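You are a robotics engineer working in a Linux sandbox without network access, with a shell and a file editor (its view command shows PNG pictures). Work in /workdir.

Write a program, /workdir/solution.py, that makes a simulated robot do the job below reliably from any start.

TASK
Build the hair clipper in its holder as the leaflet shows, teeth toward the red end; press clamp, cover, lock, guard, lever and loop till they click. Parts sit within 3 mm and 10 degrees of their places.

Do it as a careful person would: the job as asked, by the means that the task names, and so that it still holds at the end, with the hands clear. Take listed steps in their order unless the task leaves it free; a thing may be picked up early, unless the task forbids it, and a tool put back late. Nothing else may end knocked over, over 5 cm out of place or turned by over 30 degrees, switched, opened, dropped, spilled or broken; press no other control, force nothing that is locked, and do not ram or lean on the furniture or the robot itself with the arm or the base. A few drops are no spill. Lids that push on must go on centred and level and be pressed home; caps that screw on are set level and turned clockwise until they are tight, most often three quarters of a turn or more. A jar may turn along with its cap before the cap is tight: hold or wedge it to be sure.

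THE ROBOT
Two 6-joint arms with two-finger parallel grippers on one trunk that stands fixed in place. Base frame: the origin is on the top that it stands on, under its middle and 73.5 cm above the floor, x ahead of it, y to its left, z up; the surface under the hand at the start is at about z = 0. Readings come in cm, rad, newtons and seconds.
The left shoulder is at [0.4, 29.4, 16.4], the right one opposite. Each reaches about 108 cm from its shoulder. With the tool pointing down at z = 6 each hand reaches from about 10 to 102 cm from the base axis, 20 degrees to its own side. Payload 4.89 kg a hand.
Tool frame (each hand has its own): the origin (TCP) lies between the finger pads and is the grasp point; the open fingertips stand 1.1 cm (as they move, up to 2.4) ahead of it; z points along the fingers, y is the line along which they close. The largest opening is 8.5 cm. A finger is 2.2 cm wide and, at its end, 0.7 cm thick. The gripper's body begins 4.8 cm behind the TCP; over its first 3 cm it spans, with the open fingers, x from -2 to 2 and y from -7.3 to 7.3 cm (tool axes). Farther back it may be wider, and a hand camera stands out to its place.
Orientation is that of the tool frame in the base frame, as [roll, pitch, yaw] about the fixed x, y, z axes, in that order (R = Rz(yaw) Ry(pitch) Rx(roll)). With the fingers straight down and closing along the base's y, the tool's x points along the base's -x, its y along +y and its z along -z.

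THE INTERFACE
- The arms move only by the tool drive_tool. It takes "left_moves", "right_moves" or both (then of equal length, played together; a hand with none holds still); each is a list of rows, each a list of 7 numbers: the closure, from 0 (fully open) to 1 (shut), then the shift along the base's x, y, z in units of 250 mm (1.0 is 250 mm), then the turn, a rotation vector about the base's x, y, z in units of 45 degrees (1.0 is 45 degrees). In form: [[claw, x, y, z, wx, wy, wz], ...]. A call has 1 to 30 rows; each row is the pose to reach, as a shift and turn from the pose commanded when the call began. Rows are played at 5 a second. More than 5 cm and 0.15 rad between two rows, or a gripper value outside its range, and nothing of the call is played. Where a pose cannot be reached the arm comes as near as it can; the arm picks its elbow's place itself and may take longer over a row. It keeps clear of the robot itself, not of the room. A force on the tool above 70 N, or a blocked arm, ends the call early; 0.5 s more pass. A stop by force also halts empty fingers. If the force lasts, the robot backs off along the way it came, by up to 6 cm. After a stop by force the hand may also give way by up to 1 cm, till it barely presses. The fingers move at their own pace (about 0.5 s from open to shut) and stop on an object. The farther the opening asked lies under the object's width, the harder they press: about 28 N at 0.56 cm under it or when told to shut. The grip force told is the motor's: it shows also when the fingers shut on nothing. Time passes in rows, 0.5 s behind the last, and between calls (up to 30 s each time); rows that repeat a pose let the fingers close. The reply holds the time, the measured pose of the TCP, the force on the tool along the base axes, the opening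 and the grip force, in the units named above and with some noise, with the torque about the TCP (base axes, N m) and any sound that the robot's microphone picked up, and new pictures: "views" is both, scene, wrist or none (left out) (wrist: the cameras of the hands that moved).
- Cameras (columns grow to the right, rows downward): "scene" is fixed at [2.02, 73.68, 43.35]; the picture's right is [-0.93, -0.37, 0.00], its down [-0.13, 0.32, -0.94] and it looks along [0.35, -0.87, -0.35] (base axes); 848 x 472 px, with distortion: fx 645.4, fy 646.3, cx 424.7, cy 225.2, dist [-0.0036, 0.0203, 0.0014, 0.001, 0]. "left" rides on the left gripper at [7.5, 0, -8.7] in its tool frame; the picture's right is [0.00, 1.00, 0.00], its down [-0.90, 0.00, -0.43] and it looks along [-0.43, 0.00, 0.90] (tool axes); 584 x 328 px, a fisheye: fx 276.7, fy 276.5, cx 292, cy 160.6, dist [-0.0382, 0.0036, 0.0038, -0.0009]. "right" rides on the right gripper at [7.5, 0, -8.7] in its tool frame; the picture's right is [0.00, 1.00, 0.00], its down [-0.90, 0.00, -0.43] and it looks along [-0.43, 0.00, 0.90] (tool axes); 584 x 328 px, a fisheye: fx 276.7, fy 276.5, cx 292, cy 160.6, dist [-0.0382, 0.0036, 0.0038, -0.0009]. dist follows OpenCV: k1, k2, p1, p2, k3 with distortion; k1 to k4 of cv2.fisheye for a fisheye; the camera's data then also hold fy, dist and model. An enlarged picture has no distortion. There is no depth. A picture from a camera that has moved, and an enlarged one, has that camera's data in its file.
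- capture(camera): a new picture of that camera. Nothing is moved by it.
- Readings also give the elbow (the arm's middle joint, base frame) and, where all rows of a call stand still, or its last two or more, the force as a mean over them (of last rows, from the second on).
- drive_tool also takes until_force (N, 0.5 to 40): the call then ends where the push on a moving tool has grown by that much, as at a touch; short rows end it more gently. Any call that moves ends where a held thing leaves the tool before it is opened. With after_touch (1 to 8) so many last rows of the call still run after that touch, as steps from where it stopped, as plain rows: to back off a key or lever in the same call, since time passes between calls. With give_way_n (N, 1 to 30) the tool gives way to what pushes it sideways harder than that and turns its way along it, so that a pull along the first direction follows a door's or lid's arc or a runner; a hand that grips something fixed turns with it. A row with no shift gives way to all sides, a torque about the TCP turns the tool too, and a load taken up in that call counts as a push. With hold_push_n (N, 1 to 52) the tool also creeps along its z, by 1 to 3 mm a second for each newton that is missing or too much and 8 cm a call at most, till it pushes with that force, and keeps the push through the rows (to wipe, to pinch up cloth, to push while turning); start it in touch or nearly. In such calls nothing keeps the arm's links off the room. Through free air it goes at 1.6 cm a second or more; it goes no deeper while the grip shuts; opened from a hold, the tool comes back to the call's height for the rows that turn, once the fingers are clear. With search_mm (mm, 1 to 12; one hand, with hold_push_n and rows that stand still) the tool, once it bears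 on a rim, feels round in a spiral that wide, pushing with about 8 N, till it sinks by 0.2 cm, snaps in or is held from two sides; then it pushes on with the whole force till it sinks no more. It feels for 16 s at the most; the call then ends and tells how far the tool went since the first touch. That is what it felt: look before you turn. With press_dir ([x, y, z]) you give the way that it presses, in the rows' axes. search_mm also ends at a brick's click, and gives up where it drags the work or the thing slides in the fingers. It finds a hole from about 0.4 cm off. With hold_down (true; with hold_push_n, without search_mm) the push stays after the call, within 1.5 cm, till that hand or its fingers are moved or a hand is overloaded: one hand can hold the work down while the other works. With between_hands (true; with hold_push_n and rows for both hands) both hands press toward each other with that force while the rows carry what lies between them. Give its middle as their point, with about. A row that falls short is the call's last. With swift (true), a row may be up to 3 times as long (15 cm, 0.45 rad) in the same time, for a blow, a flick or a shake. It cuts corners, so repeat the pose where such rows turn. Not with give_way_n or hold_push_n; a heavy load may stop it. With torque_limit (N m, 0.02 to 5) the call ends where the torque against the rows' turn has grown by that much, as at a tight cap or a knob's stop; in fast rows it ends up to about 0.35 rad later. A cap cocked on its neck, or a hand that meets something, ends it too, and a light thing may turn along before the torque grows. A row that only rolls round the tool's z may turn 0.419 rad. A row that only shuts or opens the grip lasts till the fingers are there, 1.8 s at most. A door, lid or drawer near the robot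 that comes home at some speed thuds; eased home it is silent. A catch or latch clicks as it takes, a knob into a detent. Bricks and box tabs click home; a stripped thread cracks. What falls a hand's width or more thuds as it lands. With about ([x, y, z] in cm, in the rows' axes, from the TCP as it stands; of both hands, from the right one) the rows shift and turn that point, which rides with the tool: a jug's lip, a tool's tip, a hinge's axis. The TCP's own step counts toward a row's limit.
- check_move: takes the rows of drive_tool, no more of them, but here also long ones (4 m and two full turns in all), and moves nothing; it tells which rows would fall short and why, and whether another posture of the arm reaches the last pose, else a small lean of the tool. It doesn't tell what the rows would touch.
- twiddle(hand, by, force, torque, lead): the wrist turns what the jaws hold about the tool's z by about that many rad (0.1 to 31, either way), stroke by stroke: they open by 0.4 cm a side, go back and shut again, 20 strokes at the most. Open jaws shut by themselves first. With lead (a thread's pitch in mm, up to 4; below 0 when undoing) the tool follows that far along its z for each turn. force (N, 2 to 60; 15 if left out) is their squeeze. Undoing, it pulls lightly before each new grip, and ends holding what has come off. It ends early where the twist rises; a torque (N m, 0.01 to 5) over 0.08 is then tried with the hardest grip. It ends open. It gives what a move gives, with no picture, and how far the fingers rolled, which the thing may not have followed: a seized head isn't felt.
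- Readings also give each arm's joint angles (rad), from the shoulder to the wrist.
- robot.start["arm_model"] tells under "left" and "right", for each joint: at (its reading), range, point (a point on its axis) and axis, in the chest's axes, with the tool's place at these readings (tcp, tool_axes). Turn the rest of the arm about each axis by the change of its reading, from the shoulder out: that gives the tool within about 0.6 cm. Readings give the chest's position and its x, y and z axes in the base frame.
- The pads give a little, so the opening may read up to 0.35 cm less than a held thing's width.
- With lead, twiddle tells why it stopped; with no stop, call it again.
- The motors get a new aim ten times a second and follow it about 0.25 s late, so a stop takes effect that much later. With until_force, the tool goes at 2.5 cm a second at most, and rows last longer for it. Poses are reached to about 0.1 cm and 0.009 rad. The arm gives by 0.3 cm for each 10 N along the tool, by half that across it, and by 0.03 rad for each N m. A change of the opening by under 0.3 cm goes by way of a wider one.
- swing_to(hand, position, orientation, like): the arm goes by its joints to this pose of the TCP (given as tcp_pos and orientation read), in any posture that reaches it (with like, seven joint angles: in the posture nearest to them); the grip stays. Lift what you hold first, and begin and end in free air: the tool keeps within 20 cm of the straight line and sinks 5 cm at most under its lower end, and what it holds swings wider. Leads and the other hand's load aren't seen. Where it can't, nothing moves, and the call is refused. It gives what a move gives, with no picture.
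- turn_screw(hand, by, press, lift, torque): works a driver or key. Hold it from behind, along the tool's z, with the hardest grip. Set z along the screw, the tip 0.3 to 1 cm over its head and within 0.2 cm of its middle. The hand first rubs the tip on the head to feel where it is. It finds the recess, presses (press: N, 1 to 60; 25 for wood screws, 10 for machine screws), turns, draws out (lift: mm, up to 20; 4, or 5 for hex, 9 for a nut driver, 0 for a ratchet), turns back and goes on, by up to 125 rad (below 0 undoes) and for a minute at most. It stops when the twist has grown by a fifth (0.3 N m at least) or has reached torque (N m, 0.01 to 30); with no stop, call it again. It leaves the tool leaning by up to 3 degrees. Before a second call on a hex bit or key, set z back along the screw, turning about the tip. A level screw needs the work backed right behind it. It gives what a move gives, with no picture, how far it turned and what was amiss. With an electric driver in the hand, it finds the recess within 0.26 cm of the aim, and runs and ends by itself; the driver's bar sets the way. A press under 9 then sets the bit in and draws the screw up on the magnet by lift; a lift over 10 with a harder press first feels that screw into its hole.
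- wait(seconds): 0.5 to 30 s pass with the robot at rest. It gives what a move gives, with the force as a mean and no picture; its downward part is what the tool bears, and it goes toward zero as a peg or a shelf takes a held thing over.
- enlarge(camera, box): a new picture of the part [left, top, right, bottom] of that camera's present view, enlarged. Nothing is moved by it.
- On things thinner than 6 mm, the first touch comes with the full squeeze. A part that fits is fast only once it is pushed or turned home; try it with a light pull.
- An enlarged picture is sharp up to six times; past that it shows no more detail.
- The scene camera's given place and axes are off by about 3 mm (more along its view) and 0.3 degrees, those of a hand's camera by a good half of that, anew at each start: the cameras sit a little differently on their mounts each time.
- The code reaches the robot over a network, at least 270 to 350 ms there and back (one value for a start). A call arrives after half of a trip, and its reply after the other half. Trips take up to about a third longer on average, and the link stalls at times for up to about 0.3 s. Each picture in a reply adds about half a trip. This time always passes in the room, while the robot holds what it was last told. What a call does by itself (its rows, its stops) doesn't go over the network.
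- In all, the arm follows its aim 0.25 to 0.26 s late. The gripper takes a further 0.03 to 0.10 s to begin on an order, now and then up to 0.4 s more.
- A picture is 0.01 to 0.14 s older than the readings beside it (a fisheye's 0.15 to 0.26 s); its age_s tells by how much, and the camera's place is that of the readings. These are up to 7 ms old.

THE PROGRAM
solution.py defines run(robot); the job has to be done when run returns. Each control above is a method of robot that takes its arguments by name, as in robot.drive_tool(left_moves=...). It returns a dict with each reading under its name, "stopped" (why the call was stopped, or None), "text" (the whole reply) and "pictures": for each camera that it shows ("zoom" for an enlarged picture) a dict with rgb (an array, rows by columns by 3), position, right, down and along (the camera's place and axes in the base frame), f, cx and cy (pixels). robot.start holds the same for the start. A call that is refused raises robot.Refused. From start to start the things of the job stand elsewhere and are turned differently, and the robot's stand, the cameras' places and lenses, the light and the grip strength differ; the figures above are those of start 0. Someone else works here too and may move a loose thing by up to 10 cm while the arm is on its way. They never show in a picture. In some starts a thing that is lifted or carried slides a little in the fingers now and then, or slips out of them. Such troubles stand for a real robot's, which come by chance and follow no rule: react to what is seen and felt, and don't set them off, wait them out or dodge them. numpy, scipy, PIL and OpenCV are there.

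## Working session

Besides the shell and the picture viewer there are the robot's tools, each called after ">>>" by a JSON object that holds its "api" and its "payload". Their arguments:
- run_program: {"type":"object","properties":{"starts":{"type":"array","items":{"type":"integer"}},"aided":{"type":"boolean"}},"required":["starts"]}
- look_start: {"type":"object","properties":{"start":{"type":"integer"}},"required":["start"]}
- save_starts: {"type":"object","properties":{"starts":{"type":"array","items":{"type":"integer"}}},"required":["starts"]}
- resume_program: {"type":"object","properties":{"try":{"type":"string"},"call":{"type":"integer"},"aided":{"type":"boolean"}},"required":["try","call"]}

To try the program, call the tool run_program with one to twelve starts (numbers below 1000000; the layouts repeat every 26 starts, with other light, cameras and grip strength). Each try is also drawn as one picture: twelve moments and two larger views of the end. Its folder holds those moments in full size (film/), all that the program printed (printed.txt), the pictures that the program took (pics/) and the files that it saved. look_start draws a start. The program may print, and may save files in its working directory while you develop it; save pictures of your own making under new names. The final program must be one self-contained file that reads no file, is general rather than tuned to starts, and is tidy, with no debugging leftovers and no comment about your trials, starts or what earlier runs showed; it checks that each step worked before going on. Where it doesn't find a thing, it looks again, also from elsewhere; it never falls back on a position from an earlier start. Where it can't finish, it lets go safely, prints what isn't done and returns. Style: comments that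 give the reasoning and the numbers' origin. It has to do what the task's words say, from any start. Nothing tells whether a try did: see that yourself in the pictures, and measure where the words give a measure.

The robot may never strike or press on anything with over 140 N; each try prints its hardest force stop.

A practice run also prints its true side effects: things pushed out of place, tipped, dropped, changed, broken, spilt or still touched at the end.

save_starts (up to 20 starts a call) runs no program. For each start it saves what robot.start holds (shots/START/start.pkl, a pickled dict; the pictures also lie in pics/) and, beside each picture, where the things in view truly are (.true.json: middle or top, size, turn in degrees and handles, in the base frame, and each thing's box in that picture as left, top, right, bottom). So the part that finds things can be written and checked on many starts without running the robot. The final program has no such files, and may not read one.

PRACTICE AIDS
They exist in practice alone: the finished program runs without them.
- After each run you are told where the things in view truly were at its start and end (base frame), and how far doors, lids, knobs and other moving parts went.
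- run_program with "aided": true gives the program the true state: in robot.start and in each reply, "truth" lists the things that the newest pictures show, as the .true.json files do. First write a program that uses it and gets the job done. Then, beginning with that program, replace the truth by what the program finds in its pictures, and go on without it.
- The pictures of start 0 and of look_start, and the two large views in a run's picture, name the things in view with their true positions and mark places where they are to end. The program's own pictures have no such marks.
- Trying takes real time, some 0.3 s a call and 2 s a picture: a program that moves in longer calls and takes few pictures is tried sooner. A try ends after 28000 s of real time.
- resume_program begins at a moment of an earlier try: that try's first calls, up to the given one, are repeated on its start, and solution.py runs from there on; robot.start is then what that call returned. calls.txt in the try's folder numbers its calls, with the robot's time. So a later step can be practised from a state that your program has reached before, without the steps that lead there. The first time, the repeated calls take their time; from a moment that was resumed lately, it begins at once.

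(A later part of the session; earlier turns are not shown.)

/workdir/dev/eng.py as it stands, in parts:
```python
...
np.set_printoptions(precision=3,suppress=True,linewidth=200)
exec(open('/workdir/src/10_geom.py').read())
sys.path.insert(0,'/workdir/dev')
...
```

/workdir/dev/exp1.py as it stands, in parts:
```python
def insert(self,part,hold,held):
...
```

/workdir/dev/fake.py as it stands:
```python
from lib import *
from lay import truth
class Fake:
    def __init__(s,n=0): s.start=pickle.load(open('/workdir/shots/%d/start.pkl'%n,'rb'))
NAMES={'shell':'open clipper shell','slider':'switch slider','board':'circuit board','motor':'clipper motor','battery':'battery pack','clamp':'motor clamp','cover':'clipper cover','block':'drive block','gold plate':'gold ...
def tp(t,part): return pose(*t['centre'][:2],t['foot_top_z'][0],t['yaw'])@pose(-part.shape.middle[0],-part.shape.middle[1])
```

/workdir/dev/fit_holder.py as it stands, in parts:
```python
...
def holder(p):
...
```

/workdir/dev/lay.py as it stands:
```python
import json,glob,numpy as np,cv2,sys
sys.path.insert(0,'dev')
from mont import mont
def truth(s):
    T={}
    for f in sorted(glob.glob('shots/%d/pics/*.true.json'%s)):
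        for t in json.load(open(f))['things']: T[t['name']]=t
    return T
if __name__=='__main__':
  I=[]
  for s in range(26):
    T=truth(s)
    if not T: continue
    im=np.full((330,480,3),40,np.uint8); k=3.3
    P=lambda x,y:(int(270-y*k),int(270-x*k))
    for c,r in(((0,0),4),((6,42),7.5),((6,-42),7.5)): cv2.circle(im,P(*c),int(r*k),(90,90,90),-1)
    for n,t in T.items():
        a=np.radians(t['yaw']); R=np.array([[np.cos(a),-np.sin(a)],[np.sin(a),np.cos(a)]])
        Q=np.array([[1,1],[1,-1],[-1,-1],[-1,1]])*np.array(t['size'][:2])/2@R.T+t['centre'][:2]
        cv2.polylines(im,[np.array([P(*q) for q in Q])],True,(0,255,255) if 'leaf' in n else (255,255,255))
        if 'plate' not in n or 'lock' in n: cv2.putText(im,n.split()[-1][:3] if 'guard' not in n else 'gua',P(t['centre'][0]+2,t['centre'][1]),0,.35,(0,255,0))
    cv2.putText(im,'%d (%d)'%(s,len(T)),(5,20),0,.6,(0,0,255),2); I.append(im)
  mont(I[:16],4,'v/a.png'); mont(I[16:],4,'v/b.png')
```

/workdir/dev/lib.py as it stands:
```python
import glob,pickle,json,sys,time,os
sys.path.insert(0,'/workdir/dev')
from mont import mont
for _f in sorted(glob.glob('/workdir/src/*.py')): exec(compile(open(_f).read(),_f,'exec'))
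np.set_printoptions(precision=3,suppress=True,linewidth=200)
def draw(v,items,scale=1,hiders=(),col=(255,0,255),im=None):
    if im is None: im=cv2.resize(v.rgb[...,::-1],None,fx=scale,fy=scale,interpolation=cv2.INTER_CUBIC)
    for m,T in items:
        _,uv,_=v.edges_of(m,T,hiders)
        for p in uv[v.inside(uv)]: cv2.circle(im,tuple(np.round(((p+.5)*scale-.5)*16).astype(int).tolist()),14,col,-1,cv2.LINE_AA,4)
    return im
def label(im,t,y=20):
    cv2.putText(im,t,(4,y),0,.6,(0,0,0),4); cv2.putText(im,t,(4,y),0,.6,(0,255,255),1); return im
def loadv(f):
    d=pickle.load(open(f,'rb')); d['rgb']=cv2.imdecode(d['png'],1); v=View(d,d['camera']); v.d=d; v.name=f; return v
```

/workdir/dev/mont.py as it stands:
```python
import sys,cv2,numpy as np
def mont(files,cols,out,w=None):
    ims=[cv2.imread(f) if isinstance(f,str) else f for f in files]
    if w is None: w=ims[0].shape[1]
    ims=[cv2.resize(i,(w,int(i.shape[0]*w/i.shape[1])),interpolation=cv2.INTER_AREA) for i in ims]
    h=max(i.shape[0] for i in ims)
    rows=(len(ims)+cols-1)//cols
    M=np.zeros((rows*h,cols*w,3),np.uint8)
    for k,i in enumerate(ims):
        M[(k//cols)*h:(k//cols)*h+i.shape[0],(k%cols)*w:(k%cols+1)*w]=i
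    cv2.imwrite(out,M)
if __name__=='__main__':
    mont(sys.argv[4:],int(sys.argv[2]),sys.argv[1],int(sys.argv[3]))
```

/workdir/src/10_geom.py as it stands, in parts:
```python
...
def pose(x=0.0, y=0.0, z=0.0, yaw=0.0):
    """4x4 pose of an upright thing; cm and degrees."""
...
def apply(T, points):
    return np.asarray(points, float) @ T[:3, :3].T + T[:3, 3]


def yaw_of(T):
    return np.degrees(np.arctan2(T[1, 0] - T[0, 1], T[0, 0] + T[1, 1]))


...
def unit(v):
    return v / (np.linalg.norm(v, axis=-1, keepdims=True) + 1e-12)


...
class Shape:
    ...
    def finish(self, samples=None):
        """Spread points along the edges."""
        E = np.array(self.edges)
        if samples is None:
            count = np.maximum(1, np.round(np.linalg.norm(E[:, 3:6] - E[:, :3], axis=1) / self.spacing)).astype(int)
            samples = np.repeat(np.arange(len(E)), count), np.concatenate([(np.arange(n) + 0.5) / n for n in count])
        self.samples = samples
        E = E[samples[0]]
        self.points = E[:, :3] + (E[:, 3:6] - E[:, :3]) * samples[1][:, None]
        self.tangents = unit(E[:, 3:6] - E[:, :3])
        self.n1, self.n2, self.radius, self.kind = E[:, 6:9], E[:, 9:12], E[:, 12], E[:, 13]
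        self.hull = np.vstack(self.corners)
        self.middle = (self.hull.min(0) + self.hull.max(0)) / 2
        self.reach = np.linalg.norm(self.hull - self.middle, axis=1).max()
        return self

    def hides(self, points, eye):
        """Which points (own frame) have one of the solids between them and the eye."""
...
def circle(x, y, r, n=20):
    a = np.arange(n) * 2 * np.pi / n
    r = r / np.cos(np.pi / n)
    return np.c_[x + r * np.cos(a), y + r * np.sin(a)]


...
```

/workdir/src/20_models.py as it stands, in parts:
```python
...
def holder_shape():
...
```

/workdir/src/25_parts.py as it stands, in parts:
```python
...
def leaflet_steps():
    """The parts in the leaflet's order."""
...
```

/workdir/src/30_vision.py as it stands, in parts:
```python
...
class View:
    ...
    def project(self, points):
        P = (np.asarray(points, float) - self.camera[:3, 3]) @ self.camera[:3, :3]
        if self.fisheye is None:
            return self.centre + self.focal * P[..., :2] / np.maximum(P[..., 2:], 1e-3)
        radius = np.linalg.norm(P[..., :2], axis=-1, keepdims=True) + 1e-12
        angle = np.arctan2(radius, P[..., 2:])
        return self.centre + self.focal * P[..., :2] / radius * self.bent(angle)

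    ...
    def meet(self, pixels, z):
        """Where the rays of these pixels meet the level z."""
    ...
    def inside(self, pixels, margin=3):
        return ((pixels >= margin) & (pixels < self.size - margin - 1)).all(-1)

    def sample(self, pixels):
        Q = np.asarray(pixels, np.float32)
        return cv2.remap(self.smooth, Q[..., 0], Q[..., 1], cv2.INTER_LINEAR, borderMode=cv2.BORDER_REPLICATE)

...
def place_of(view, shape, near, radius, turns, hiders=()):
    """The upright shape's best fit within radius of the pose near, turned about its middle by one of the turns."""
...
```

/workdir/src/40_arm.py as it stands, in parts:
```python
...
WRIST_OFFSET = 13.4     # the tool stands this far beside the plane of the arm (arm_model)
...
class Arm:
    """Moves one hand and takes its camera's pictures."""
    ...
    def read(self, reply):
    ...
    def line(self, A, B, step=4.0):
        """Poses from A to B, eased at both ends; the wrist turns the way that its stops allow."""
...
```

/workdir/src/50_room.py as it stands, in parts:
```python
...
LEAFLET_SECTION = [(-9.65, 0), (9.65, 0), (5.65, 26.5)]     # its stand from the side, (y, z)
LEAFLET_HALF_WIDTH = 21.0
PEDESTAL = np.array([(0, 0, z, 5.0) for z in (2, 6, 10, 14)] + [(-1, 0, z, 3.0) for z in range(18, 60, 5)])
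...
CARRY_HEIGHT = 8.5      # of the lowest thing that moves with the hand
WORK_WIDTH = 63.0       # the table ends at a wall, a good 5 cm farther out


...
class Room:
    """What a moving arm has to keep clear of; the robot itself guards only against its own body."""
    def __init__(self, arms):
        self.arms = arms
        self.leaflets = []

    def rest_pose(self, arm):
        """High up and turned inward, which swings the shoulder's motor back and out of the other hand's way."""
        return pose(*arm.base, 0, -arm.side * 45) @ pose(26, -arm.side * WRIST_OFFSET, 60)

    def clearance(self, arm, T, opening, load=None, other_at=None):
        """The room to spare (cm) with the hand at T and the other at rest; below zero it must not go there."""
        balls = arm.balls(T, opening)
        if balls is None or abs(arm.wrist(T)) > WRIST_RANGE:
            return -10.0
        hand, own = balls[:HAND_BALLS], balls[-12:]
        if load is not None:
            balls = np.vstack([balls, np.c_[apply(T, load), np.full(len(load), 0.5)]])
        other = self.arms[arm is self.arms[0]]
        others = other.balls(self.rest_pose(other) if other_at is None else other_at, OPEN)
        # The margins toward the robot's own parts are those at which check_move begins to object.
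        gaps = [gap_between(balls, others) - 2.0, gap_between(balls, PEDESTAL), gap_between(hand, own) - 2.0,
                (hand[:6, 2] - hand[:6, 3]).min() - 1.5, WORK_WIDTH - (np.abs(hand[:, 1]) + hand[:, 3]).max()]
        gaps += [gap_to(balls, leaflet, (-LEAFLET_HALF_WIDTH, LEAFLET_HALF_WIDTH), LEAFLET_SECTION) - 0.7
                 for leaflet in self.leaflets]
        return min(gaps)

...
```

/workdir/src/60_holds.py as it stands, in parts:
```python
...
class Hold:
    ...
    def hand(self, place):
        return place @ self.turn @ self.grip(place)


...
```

View /workdir/v/a.png

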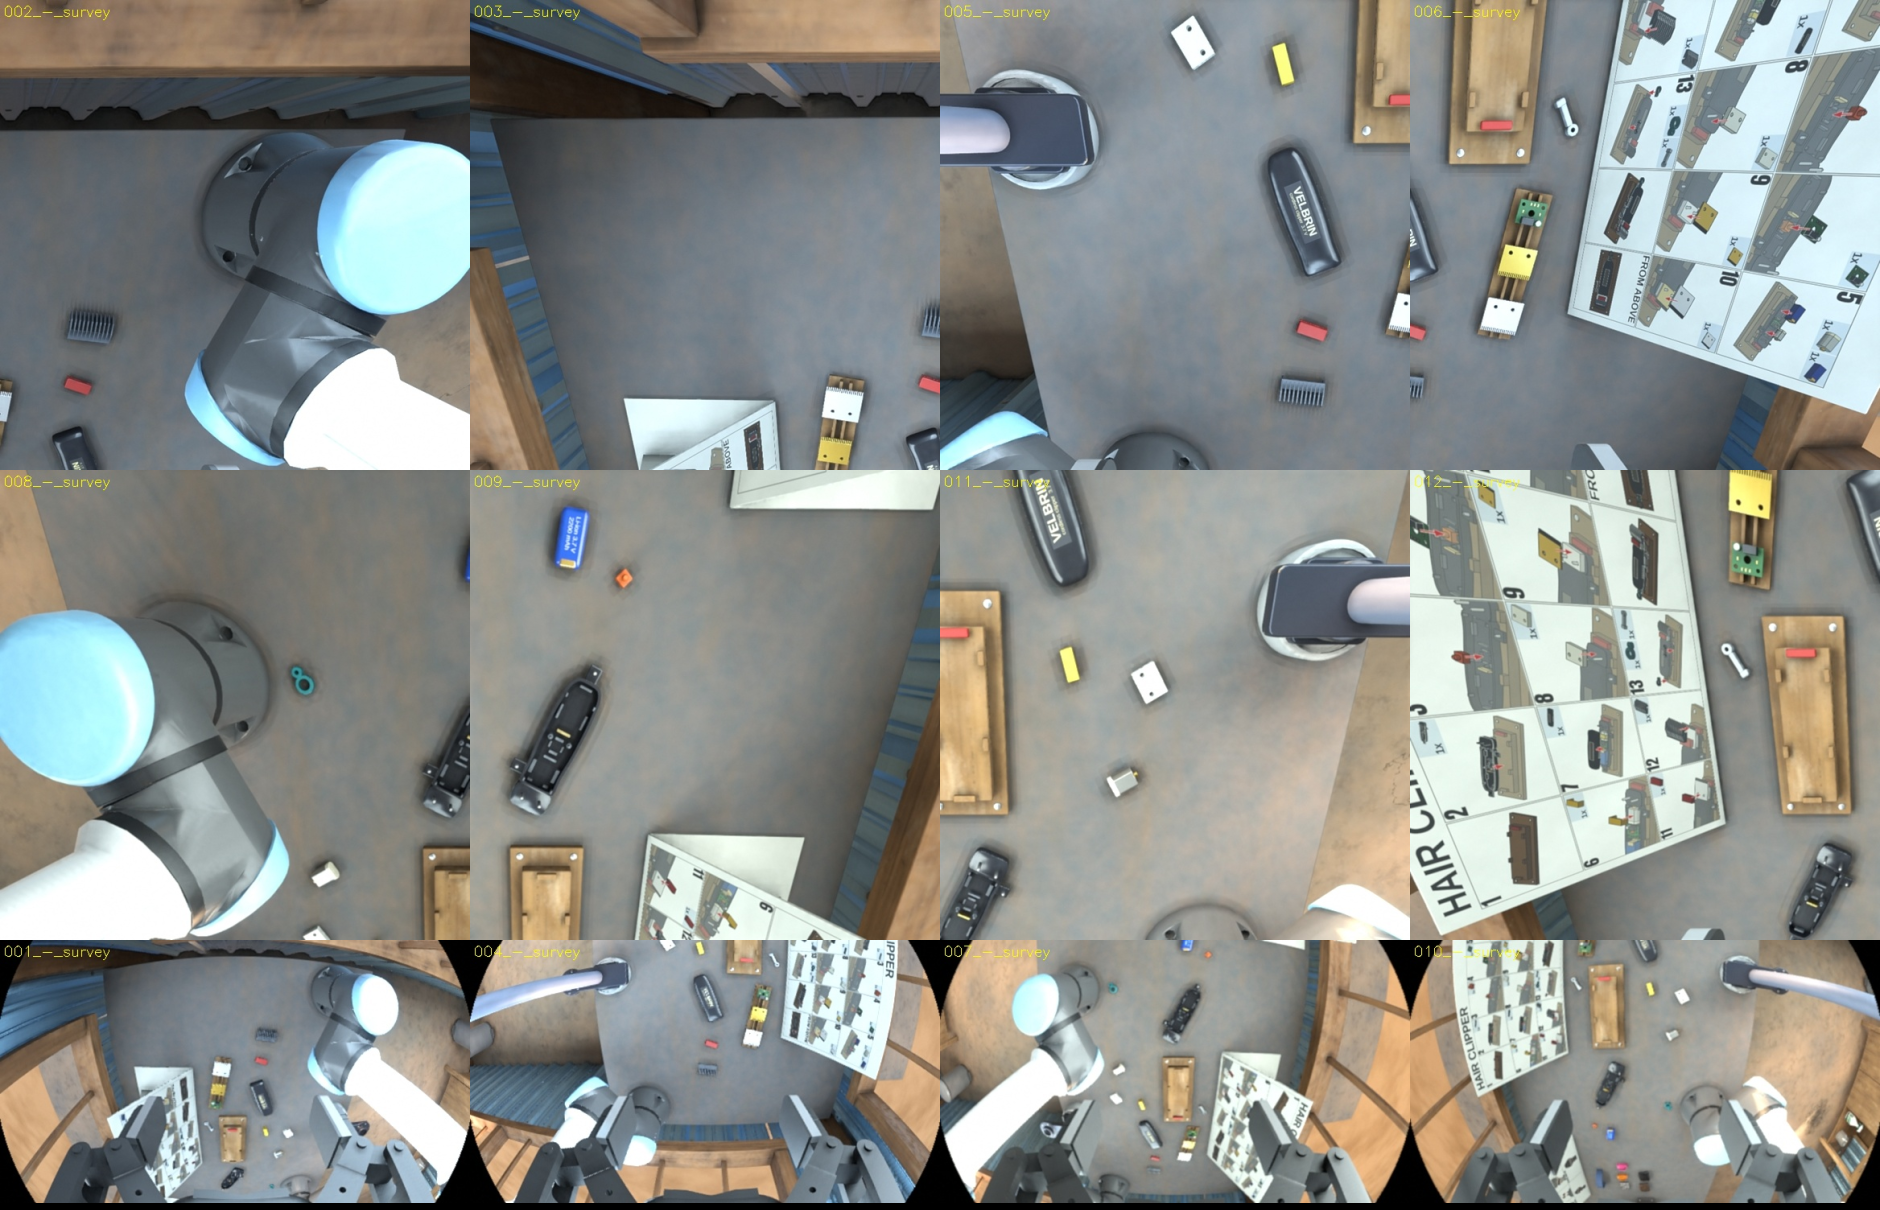

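```bash
cd /workdir && cat > dev/t6.py <<'E'
import sys;sys.path.insert(0,'dev')
from fake import *
I=[]
for d in sorted(glob.glob('runs/016_*')):
    V=[loadv(f) for f in sorted(glob.glob(d+'/0*.pkl'))]
    k=3.6; ys=np.arange(-40,-85,-1/k); xs=np.arange(85,-10,-1/k); X,Y=np.meshgrid(xs,ys,indexing='ij'); P=np.dstack([X,Y,0*X])
    v=V[3]; a=v.sample(v.project(P)); v=V[0]; b=v.sample(v.project(P))
    im=b[...,::-1].astype(np.uint8).copy()
    for y in(-50,-60,-70): cv2.line(im,(int((-40-y)*k),0),(int((-40-y)*k),30),(0,0,255))
    for x in(70,80,0): cv2.line(im,(0,int((85-x)*k)),(20,int((85-x)*k)),(0,0,255))
    I.append(label(im,d[-2:],330))
mont(I,12,'v/a.png')
E
python3 dev/t6.py; python3 dev/mont.py v/b.png 2 640 runs/016_start50/film/$(ls runs/016_start50/film | tail -1) runs/016_start44/film/$(ls runs/016_start44/film | tail -1); python3 -c "
import cv2,numpy as np
a=cv2.imread('v/a.png');b=cv2.imread('runs/016_start50/001_-_survey.jpg');c=cv2.imread('runs/016_start50/004_-_survey.jpg');d=cv2.imread('runs/016_start31/004_-_survey.jpg')
r=np.hstack([b,c,d]); r=cv2.resize(r,(a.shape[1],int(r.shape[0]*a.shape[1]/r.shape[1]))); cv2.imwrite('v/a.png',np.vstack([a,r]))"
```

```text
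(no output)
```

View /workdir/v/a.png

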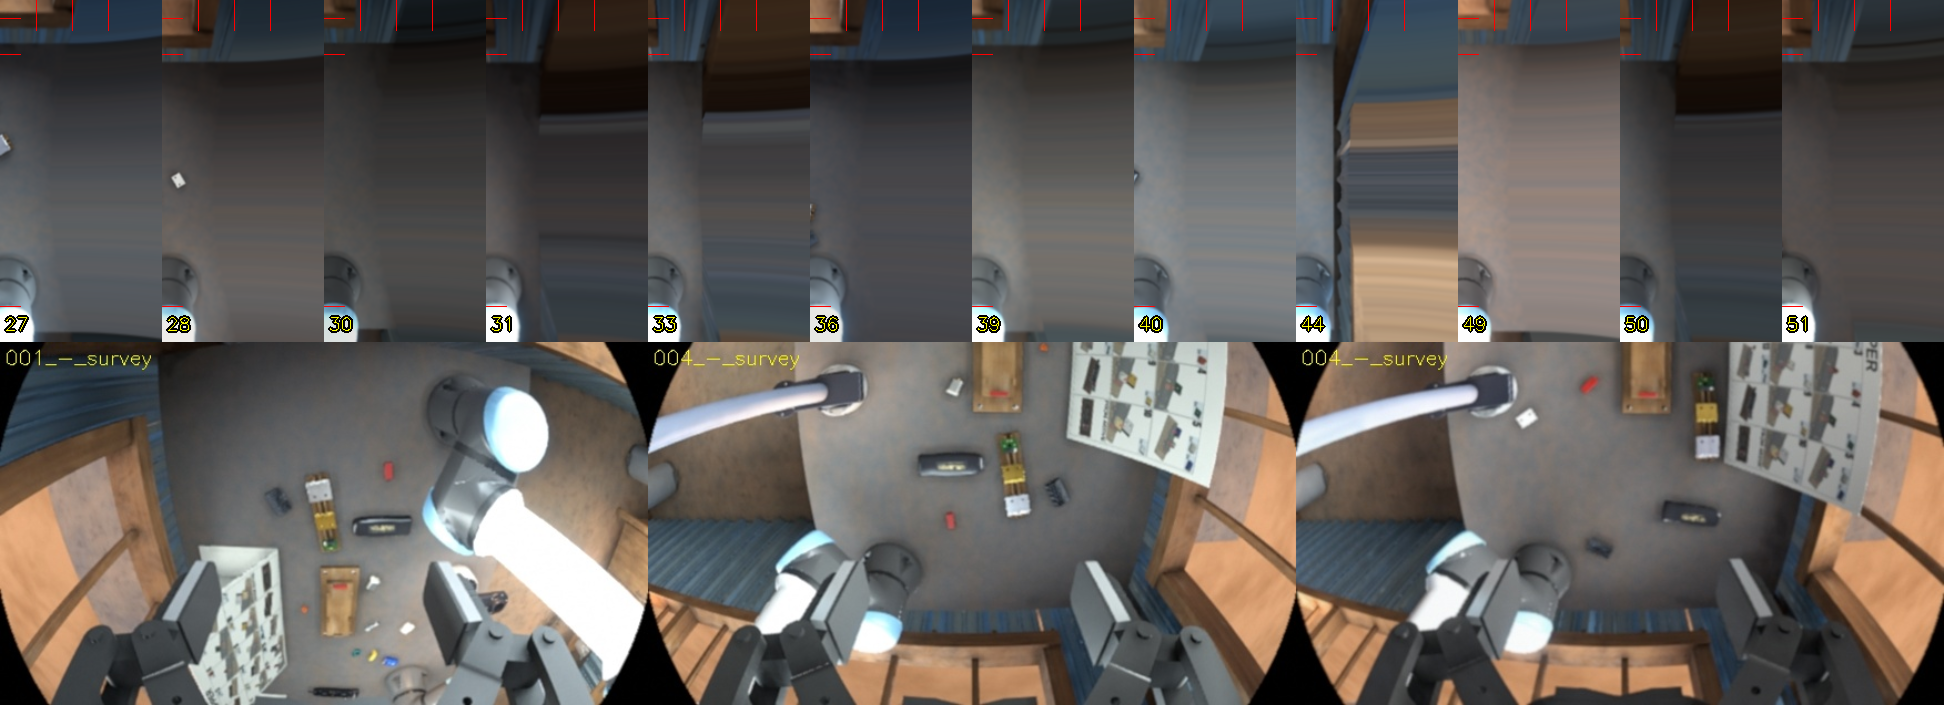

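```bash
cd /workdir && python3 - <<'E'
p='/workdir/src/10_geom.py'; s=open(p).read()
s=s.replace('''        self.reach = np.linalg.norm(self.hull - self.middle, axis=1).max()
''','''        self.reach = np.linalg.norm(self.hull - self.middle, axis=1).max()
        grid = self.middle + np.ptp(self.hull, axis=0) * (np.array(list(np.ndindex(11, 11, 5))) - [5, 5, 2]) / [11, 11, 5]
        self.inner = grid[np.any([(grid @ normals.T < offsets).all(1) for normals, offsets in self.solids], axis=0)]
''')
open(p,'w').write(s)
E
cat > src/55_find.py <<'E'
# ---------------------------------------------------------------- finding things on the table

TABLE_BACK = -4.0       # the robot stands at the table's back edge
LEFT_END = 62.0         # of the part of the table that is searched


def log_colours(view, points):
    """The logarithm of the colour at each of a two-dimensional array of points, and which of them are in sight."""
    pixels = view.project(points)
    return np.log(view.sample(pixels) + 8), view.inside(pixels)


def find_leaflets(views):
    """The poses of the leaflets on their stands, by the rim of the bright paper against the dark table."""
    slope = unit(np.r_[0, np.subtract(LEAFLET_SECTION[2], LEAFLET_SECTION[0])])
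    foot = np.r_[0, LEAFLET_SECTION[0][0], 0.3]
    rim = [(foot + [x, 0, 0], -slope) for x in np.linspace(-19, 19, 14)]
    # From outside the stand's foot plate ends the bright patch, from inside the sloping sheet does.
    rim += [(foot + [side * LEAFLET_HALF_WIDTH, 0, 0] + way * d, np.array([side, 0, 0]))
            for side in (1, -1) for way in (slope, np.array([0, 1, 0])) for d in (2, 4, 6, 8)]
    points, outward = np.array(rim).transpose(1, 0, 2)

    def merits(places, offset):
        turns = Rotation.from_euler("z", places[:, 2:], degrees=True).as_matrix()
        merit = 0
        for view in views:
            (inner, seen), (outer, also) = (log_colours(view, np.einsum("nij,kj->nki", turns, points + d * outward)
                                                        + (places * [1, 1, 0])[:, None]) for d in (-offset, offset))
            merit = merit + (np.clip((inner - outer).min(2) / 0.4, -1, 1) * (seen & also)).mean(1)
        return merit / len(views)
    places = np.mgrid[40:72:1.5, -40:95:1.5, -105:-74:3.0].reshape(3, -1).T      # a leaflet faces the robot
    merit, found = merits(places, 1.3), []
    while len(found) < 2 and merit.max() > 0.2:
        near = places[merit.argmax()] + np.mgrid[-1.8:1.9:0.3, -1.8:1.9:0.3, -4:4.1:0.8].reshape(3, -1).T
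        x, y, yaw = near[(merits(near, 0.4) + merits(near, 0.8)).argmax()]
        found.append(pose(x, y, 0, yaw))
        merit[np.abs(places[:, 1] - y) < 2 * LEAFLET_HALF_WIDTH] = 0
    return found


def find_right_edge(view, base):
    """Where the table ends beyond the arm's base: the first line along which its colour steps."""
    ys = np.arange(base[1] - 6.5, base[1] - 28, -0.25)
    colours, _ = log_colours(view, np.array([[(x, y, 0) for x in np.arange(18, 50.0)] for y in ys]))
    steps = np.median(np.linalg.norm(colours[4:] - colours[:-4], axis=2), axis=1)
    return ys[2 + np.argmax(steps > min(0.1, 0.5 * steps.max()))]


def find_holder(views, shape):
    """The holder is the one wooden thing that is over 6 cm wide."""
    grid = np.mgrid[12:50:0.25, -40:40:0.25, 2:3].reshape(3, 152, 320).transpose(1, 2, 0)
    found = []
    for view in views:
        colours, seen = log_colours(view, grid)
        warmth = colours[..., 0] - colours[..., 2]
        wood = ((warmth > np.median(warmth) + 0.25) & seen).astype(np.uint8)
        wood = cv2.morphologyEx(cv2.morphologyEx(wood, cv2.MORPH_CLOSE, np.ones((3, 3))), cv2.MORPH_OPEN,
                                cv2.getStructuringElement(cv2.MORPH_ELLIPSE, (25, 25)))
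        count, labels = cv2.connectedComponents(wood)
        for label in range(1, count):
            T, quality = place_of(view, shape, pose(*grid[labels == label].mean(0)[:2]), 3, np.arange(0, 360, 2.0))
            ends = [T, T @ pose(yaw=180)]
            tops = [apply(end, [(x, y, 3.86) for x in (7.3, 7.9, 8.5) for y in (-0.8, 0, 0.8)]) for end in ends]
            colours, _ = log_colours(view, np.array(tops))
            found.append((quality, ends[(colours[..., 0] - colours[..., 1]).max(1).argmax()]))
    quality, T = max(found, key=lambda f: f[0], default=(0, None))
    return T if quality > 0.2 else None


def free_table(view, room, balls, solids):
    """Which pixels show the table or what lies loose on it. balls: the arms. solids: (corners, pose)."""
    pixels = np.dstack(np.meshgrid(*(np.arange(n) for n in view.size)))
    x, y, _ = view.meet(pixels, 0).transpose(2, 0, 1)
    free = ((x > TABLE_BACK) & (x < room.front) & (y > room.right + 1) & (y < LEFT_END + 4)).astype(np.uint8)
    cube = np.array(list(np.ndindex(3, 3, 3))) - 1.0
    hulls = [ball[:3] + ball[3] * unit(cube) for ball in balls] + [apply(T, corners) for corners, T in solids]
    for hull in hulls:
        if ((hull - view.camera[:3, 3]) @ view.camera[:3, 2]).min() > 1:
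            cv2.fillConvexPoly(free, cv2.convexHull(view.project(hull).astype(np.int32)), 0)
    return cv2.erode(free, np.ones((9, 9))) > 0


def spots(view, free):
    """What stands out from the table by its sharp edges, as (middle, length, width), and the table's colour."""
    colours = np.log(view.smooth + 8)
    slope = np.linalg.norm(np.concatenate(np.gradient(colours, axis=(0, 1)), axis=2), axis=2)
    edges = ((slope > max(0.05, 4 * np.median(slope[free]))) & free).astype(np.uint8)
    edges = cv2.morphologyEx(edges, cv2.MORPH_CLOSE, np.ones((5, 5)))
    found = []
    for outline in cv2.findContours(edges, cv2.RETR_EXTERNAL, cv2.CHAIN_APPROX_SIMPLE)[0]:
        middle, size, _ = cv2.minAreaRect(view.meet(outline[:, 0], 0.8)[:, :2].astype(np.float32))
        if min(size) > 0.8:
            found.append((np.array(middle), max(size), min(size)))
    return found, np.median(colours[free], axis=0)


def tone_of(view, shape, T, table):
    """The thing's colour against the table's, which takes out the light's: as brightness, redness and blueness."""
    red, green, blue = log_colours(view, apply(T, shape.inner)[None])[0][0].mean(0) - table
    return np.array([green, red - green, blue - green])


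E
python3 - <<'E'
p='/workdir/src/50_room.py'; s=open(p).read()
s=s.replace('''WORK_WIDTH = 63.0       # the table ends at a wall, a good 5 cm farther out
''','')
s=s.replace('''        self.leaflets = []

''','''        self.leaflets = []
        # Walls stand just beyond the table's right and front edges; until seen, they are taken to be near.
        self.right, self.front = arms[1].base[1] - 8, 68.0

''')
s=s.replace("pose(26, -arm.side * WRIST_OFFSET, 60)","pose(26, -arm.side * WRIST_OFFSET, 67)")
s=s.replace('''(hand[:6, 2] - hand[:6, 3]).min() - 1.5, WORK_WIDTH - (np.abs(hand[:, 1]) + hand[:, 3]).max()]''','''(hand[:6, 2] - hand[:6, 3]).min() - 1.5, (balls[:-4, 1] - balls[:-4, 3]).min() - (self.right - 2),
                self.front + 2 - (balls[:, 0] + balls[:, 3]).max()]''')
open(p,'w').write(s)
E
cat > dev/t7.py <<'E'
import sys;sys.path.insert(0,'dev')
from fake import *
r=Fake(); arms=L,R=Arm(r,'left'),Arm(r,'right'); parts=leaflet_steps(); room=Room(arms); holder=holder_shape(); tones={p.name:[] for p in parts}; sizes={p.name:[] for p in parts}; I=[]
LC=np.array([(x,*yz) for x in(-21,21) for yz in LEAFLET_SECTION])
for d in sorted(glob.glob('runs/016_*')):
    V=[loadv(f) for f in sorted(glob.glob(d+'/0*.pkl'))]; TR=V[-1].d['truth']; t0=time.time()
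    W=[v for v in V if v.fisheye is not None]; Z=[v for v in V if v.fisheye is None]
    room.leaflets=find_leaflets(W); H=find_holder(W,holder); room.right=-54; room.front=room.leaflets[0][0,3]+10
    print(d[-2:],[(T[:2,3].round(1).tolist(),round(yaw_of(T))) for T in room.leaflets],[(t['centre'][:2],t['yaw']) for n,t in TR.items() if 'leaflet' in n],H[:2,3],'%.1f'%yaw_of(H),'%.1fs'%(time.time()-t0),end=' ')
    seen=set(); n=0
    for v in Z:
        arm=L if v.d['arm']=='left' else R; other=R if arm is L else L
        balls=np.vstack([arm.balls(v.d['hand'],8.5)[6:],other.balls(room.rest_pose(other),8.5),PEDESTAL])
        free=free_table(v,room,balls,[(LC,T) for T in room.leaflets]+[(holder.hull,H)])
        S,table=spots(v,free); n+=len(S)
        im=v.rgb[...,::-1].copy(); im[~free]//=3
        for m,l,w in S: cv2.circle(im,tuple(v.project(np.r_[m,.8]).astype(int).tolist()),int(l*6),(0,0,255),1)
        if d[-2:] in('40','51'): I.append(im)
        for p in parts:
            T=tp(TR[NAMES[p.name]],p); px=v.project(apply(T,p.box))
            if v.inside(px).all() and free[px[:,1].astype(int),px[:,0].astype(int)].mean()>.7:
                tones[p.name].append(tone_of(v,p.shape,T,table)); c=apply(T,p.shape.middle)[:2]
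                m,l,w=min(S,key=lambda s:np.linalg.norm(s[0]-c)); sizes[p.name].append((np.linalg.norm(m-c),l,w)); seen.add(p.name)
    print(n,'unseen',[p.name for p in parts if p.name not in seen])
for p in parts:
    t=np.array(tones[p.name]); z=np.array(sizes[p.name]); print('%-12s'%p.name,len(t),'tone',t.mean(0).round(2),t.std(0).round(2),'size',(p.high-p.low).round(1),z.min(0).round(1),np.median(z,0).round(1),z.max(0).round(1))
mont(I,8,'v/a.png',240)
E
python3 dev/t7.py
```

```text
27 [([60.7, -9.4], -90), ([61.3, 57.2], -89)] [([60.9, -9.5], -90.0)] [34.927 -9.181] -89.8 5.5s 61 unseen []
28 [([54.4, 2.6], -91), ([56.2, 62.0], -90)] [([54.5, 2.7], -91.0)] [29.746 -4.451] -89.7 4.7s 46 unseen ['shell']
30 [([59.5, -4.6], -89)] [([59.5, -4.4], -89.0)] [35.085  0.14 ] -89.9 5.2s 51 unseen []
31 [([55.6, 5.6], -90), ([56.8, 72.2], -89)] [([55.9, 5.5], -90.0)] [30.444  5.623] -89.9 5.8s 45 unseen []
33 [([55.0, 4.4], -89), ([56.5, 67.1], -90)] [([55.1, 4.7], -88.0)] [30.44   5.228] -89.7 5.1s 53 unseen []
36 [([53.5, -4.6], -91), ([56.5, 62.3], -90)] [([53.5, -4.5], -91.0)] [29.838 -4.382] -89.9 4.8s 54 unseen []
39 [([60.4, 1.1], -88), ([61.3, 67.7], -90)] [([60.2, 1.3], -89.0)] [35.201  0.481] -89.9 5.0s 47 unseen []
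40 [([53.2, 0.5], -89), ([56.8, 67.1], -91)] [([53.3, 0.4], -89.0)] [30.394  0.517] -90.3 6.0s 51 unseen ['shell']
44 [([56.5, 2.0], -92)] [([56.6, 2.4], -91.0)] [35.172 10.203] -90.2 6.2s 52 unseen []
49 [([60.7, -4.6], -90), ([65.2, 62.3], -72)] [([60.9, -4.5], -90.0)] [34.901 -4.359] -90.1 6.9s 50 unseen []
50 [([54.4, 10.4], -91), ([56.5, 72.5], -90)] [([54.1, 10.2], -92.0), ([56.4, 72.5], -90.0)] [30.21   5.008] -89.9 7.2s 48 unseen ['shell']
51 [([56.5, -0.7], -90), ([56.5, 67.4], -90)] [([56.6, -0.8], -90.0), ([56.4, 67.5], -90.0)] [30.286  0.385] -90.0 6.3s 43 unseen []
shell        14 tone [-0.64 -0.07  0.1 ] [0.16 0.01 0.02] size [17.2  5.9  3.5] [0.1 9.3 1.1] [ 0.6 19.3  8.1] [ 6.9 19.8  8.7]
slider       23 tone [-0.13  0.57 -0.51] [0.13 0.07 0.09] size [1.2 1.2 1.8] [0.  2.5 2.2] [0.3 2.8 2.5] [1.6 6.5 3.1]
board        34 tone [-0.17 -0.28 -0.2 ] [0.12 0.05 0.04] size [2.6 3.2 1.1] [0.2 1.7 0.9] [ 6.3 19.3  6.8] [ 7.2 20.7  7.9]
motor        23 tone [ 0.23 -0.03 -0.  ] [0.16 0.01 0.02] size [3.2 2.4 1.8] [0.2 4.9 2.3] [0.5 5.3 4.4] [12.4 19.1 10.4]
battery      28 tone [ 0.04 -0.38  0.5 ] [0.15 0.1  0.11] size [4.8 2.6 1.9] [0.2 6.3 4.4] [0.4 7.  5. ] [ 1.4 22.4  8. ]
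clamp        23 tone [ 0.42  0.07 -0.88] [0.15 0.06 0.21] size [1.2 3.2 1.6] [0.1 4.3 2.8] [0.4 4.9 3.6] [ 9.1 21.1 18.6]
cover        19 tone [-0.21 -0.06  0.06] [0.11 0.01 0.01] size [12.9  4.5  2. ] [ 0.1 14.3  6.3] [ 0.6 15.3  7.1] [ 8.1 29.9 18.6]
block        22 tone [ 0.67 -0.04  0.01] [0.16 0.04 0.03] size [2.5 3.4 0.9] [0.  4.5 3.9] [0.3 5.2 4.2] [ 7.6 22.3  7.5]
gold plate   31 tone [ 0.24  0.14 -0.66] [0.19 0.05 0.08] size [3.6 4.  0.2] [ 0.3 17.9  6.1] [ 0.7 19.5  7. ] [ 8.1 24.6 16.8]
steel plate  30 tone [ 0.56 -0.04  0.04] [0.13 0.03 0.04] size [4.2 4.6 0.3] [0.3 7.  2.2] [ 5.9 19.5  7. ] [ 6.8 24.6 16.8]
lock         24 tone [-0.39  0.8  -0.02] [0.28 0.26 0.04] size [1.4 3.4 1. ] [0.2 4.6 2.5] [0.4 5.  3.2] [ 6.3 22.3  9.9]
guard        21 tone [-0.35 -0.1   0.11] [0.13 0.01 0.01] size [3.5 5.3 1.7] [0.1 7.1 4.8] [0.5 7.7 5.5] [ 6.4 20.6 12. ]
lever        25 tone [ 0.36 -0.07  0.05] [0.12 0.01 0.01] size [4.  1.4 1. ] [0.1 5.  2.3] [0.3 5.3 2.9] [0.6 5.6 3.3]
loop         21 tone [-0.24 -0.61  0.06] [0.08 0.09 0.01] size [3.  2.  0.9] [0.1 3.9 3.2] [0.3 4.4 3.5] [0.6 5.  4.1]
```

```bash
cd /workdir && ls -la . src dev && cat mk && wc -l src/*.py dev/*.py
```

```text
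.:
total 100
drwxr-xr-x  9 agent agent  4096 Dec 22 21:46 .
drwxr-xr-x 22 root  root   4096 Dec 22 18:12 ..
drwxr-xr-x  2 agent agent  4096 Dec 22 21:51 dev
-rwxr-xr-x  1 agent agent   285 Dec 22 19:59 mk
drwxr-xr-x  2 agent agent  4096 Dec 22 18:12 pics
drwxr-xr-x 27 agent agent  4096 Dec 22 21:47 runs
drwxr-xr-x 27 agent agent  4096 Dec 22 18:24 shots
-rw-r--r--  1 agent agent 59894 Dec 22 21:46 solution.py
drwxr-xr-x  2 agent agent  4096 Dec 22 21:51 src
drwxr-xr-x  3 agent agent  4096 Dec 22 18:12 start0
drwxr-xr-x  2 agent agent  4096 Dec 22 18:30 v

dev:
total 184
drwxr-xr-x 2 agent agent  4096 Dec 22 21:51 .
drwxr-xr-x 9 agent agent  4096 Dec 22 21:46 ..
-rw-r--r-- 1 agent agent   773 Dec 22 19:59 aid.py
-rw-r--r-- 1 agent agent  3677 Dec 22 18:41 base0.py
-rw-r--r-- 1 agent agent   413 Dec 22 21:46 col1.py
-rw-r--r-- 1 agent agent   915 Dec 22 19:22 cover.par
-rw-r--r-- 1 agent agent  5671 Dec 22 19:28 eng.py
-rw-r--r-- 1 agent agent  5678 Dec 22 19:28 eng_old.py
-rw-r--r-- 1 agent agent  1669 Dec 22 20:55 exp1.py
-rw-r--r-- 1 agent agent   622 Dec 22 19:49 fake.py
-rw-r--r-- 1 agent agent  2485 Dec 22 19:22 fit2.py
-rw-r--r-- 1 agent agent  1781 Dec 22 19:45 fit3.py
-rw-r--r-- 1 agent agent  1909 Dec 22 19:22 fit_cover.py
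-rw-r--r-- 1 agent agent  1886 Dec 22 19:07 fit_holder.py
-rw-r--r-- 1 agent agent  5173 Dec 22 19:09 fit_parts.py
-rw-r--r-- 1 agent agent  3768 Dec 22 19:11 fit_shell.py
-rw-r--r-- 1 agent agent  1041 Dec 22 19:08 holder.par
-rw-r--r-- 1 agent agent  1041 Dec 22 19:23 holder2.par
-rw-r--r-- 1 agent agent  5158 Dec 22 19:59 hooks.py
-rw-r--r-- 1 agent agent  8464 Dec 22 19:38 job1.py
-rw-r--r-- 1 agent agent  1140 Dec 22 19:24 lay.py
-rw-r--r-- 1 agent agent   866 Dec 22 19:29 lib.py
-rw-r--r-- 1 agent agent   593 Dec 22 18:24 mont.py
-rw-r--r-- 1 agent agent  4577 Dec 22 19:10 parts.par
-rw-r--r-- 1 agent agent   636 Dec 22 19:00 plot.py
-rw-r--r-- 1 agent agent 11407 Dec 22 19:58 q.txt
-rw-r--r-- 1 agent agent   353 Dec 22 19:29 save.py
-rw-r--r-- 1 agent agent  3265 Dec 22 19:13 shell.par
-rw-r--r-- 1 agent agent  3389 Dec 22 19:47 shell2.par
-rw-r--r-- 1 agent agent   889 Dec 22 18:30 t1.py
-rw-r--r-- 1 agent agent  1683 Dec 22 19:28 t2.py
-rw-r--r-- 1 agent agent  1950 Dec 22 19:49 t3.py
-rw-r--r-- 1 agent agent   724 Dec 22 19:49 t4.py
-rw-r--r-- 1 agent agent  1188 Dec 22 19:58 t5.py
-rw-r--r-- 1 agent agent   628 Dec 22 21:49 t6.py
-rw-r--r-- 1 agent agent  2148 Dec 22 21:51 t7.py
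-rw-r--r-- 1 agent agent   900 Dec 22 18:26 tab.py

src:
total 88
drwxr-xr-x 2 agent agent  4096 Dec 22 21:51 .
drwxr-xr-x 9 agent agent  4096 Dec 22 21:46 ..
-rw-r--r-- 1 agent agent   426 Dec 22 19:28 00_head.py
-rw-r--r-- 1 agent agent  7299 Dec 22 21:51 10_geom.py
-rw-r--r-- 1 agent agent  7127 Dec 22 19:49 20_models.py
-rw-r--r-- 1 agent agent  3999 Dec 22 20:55 25_parts.py
-rw-r--r-- 1 agent agent  9497 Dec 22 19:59 30_vision.py
-rw-r--r-- 1 agent agent  8371 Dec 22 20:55 40_arm.py
-rw-r--r-- 1 agent agent  4862 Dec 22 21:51 50_room.py
-rw-r--r-- 1 agent agent  5721 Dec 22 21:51 55_find.py
-rw-r--r-- 1 agent agent  2783 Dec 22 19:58 60_holds.py
-rw-r--r-- 1 agent agent 10362 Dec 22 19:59 80_job.py
#!/bin/bash
# mk hooks aid exp1 : builds solution.py from the sources and these dev files
cd /workdir; cat src/*.py > solution.py; for f in "$@"; do if [ -f dev/$f.py ]; then cat dev/$f.py; else echo "$f"; fi >> solution.py; done; python3 -m py_compile solution.py; rm -rf __pycache__
    11 src/00_head.py
   172 src/10_geom.py
   170 src/20_models.py
    67 src/25_parts.py
   176 src/30_vision.py
   168 src/40_arm.py
    91 src/50_room.py
   102 src/55_find.py
    56 src/60_holds.py
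   215 src/80_job.py
    11 dev/aid.py
    66 dev/base0.py
    11 dev/col1.py
    97 dev/eng.py
    97 dev/eng_old.py
    22 dev/exp1.py
     6 dev/fake.py
    34 dev/fit2.py
    27 dev/fit3.py
    26 dev/fit_cover.py
    27 dev/fit_holder.py
    76 dev/fit_parts.py
    49 dev/fit_shell.py
    72 dev/hooks.py
   109 dev/job1.py
    23 dev/lay.py
    15 dev/lib.py
    13 dev/mont.py
    10 dev/plot.py
     6 dev/save.py
    17 dev/t1.py
    19 dev/t2.py
    33 dev/t3.py
    13 dev/t4.py
    20 dev/t5.py
    12 dev/t6.py
    27 dev/t7.py
    14 dev/tab.py
  2180 total
```

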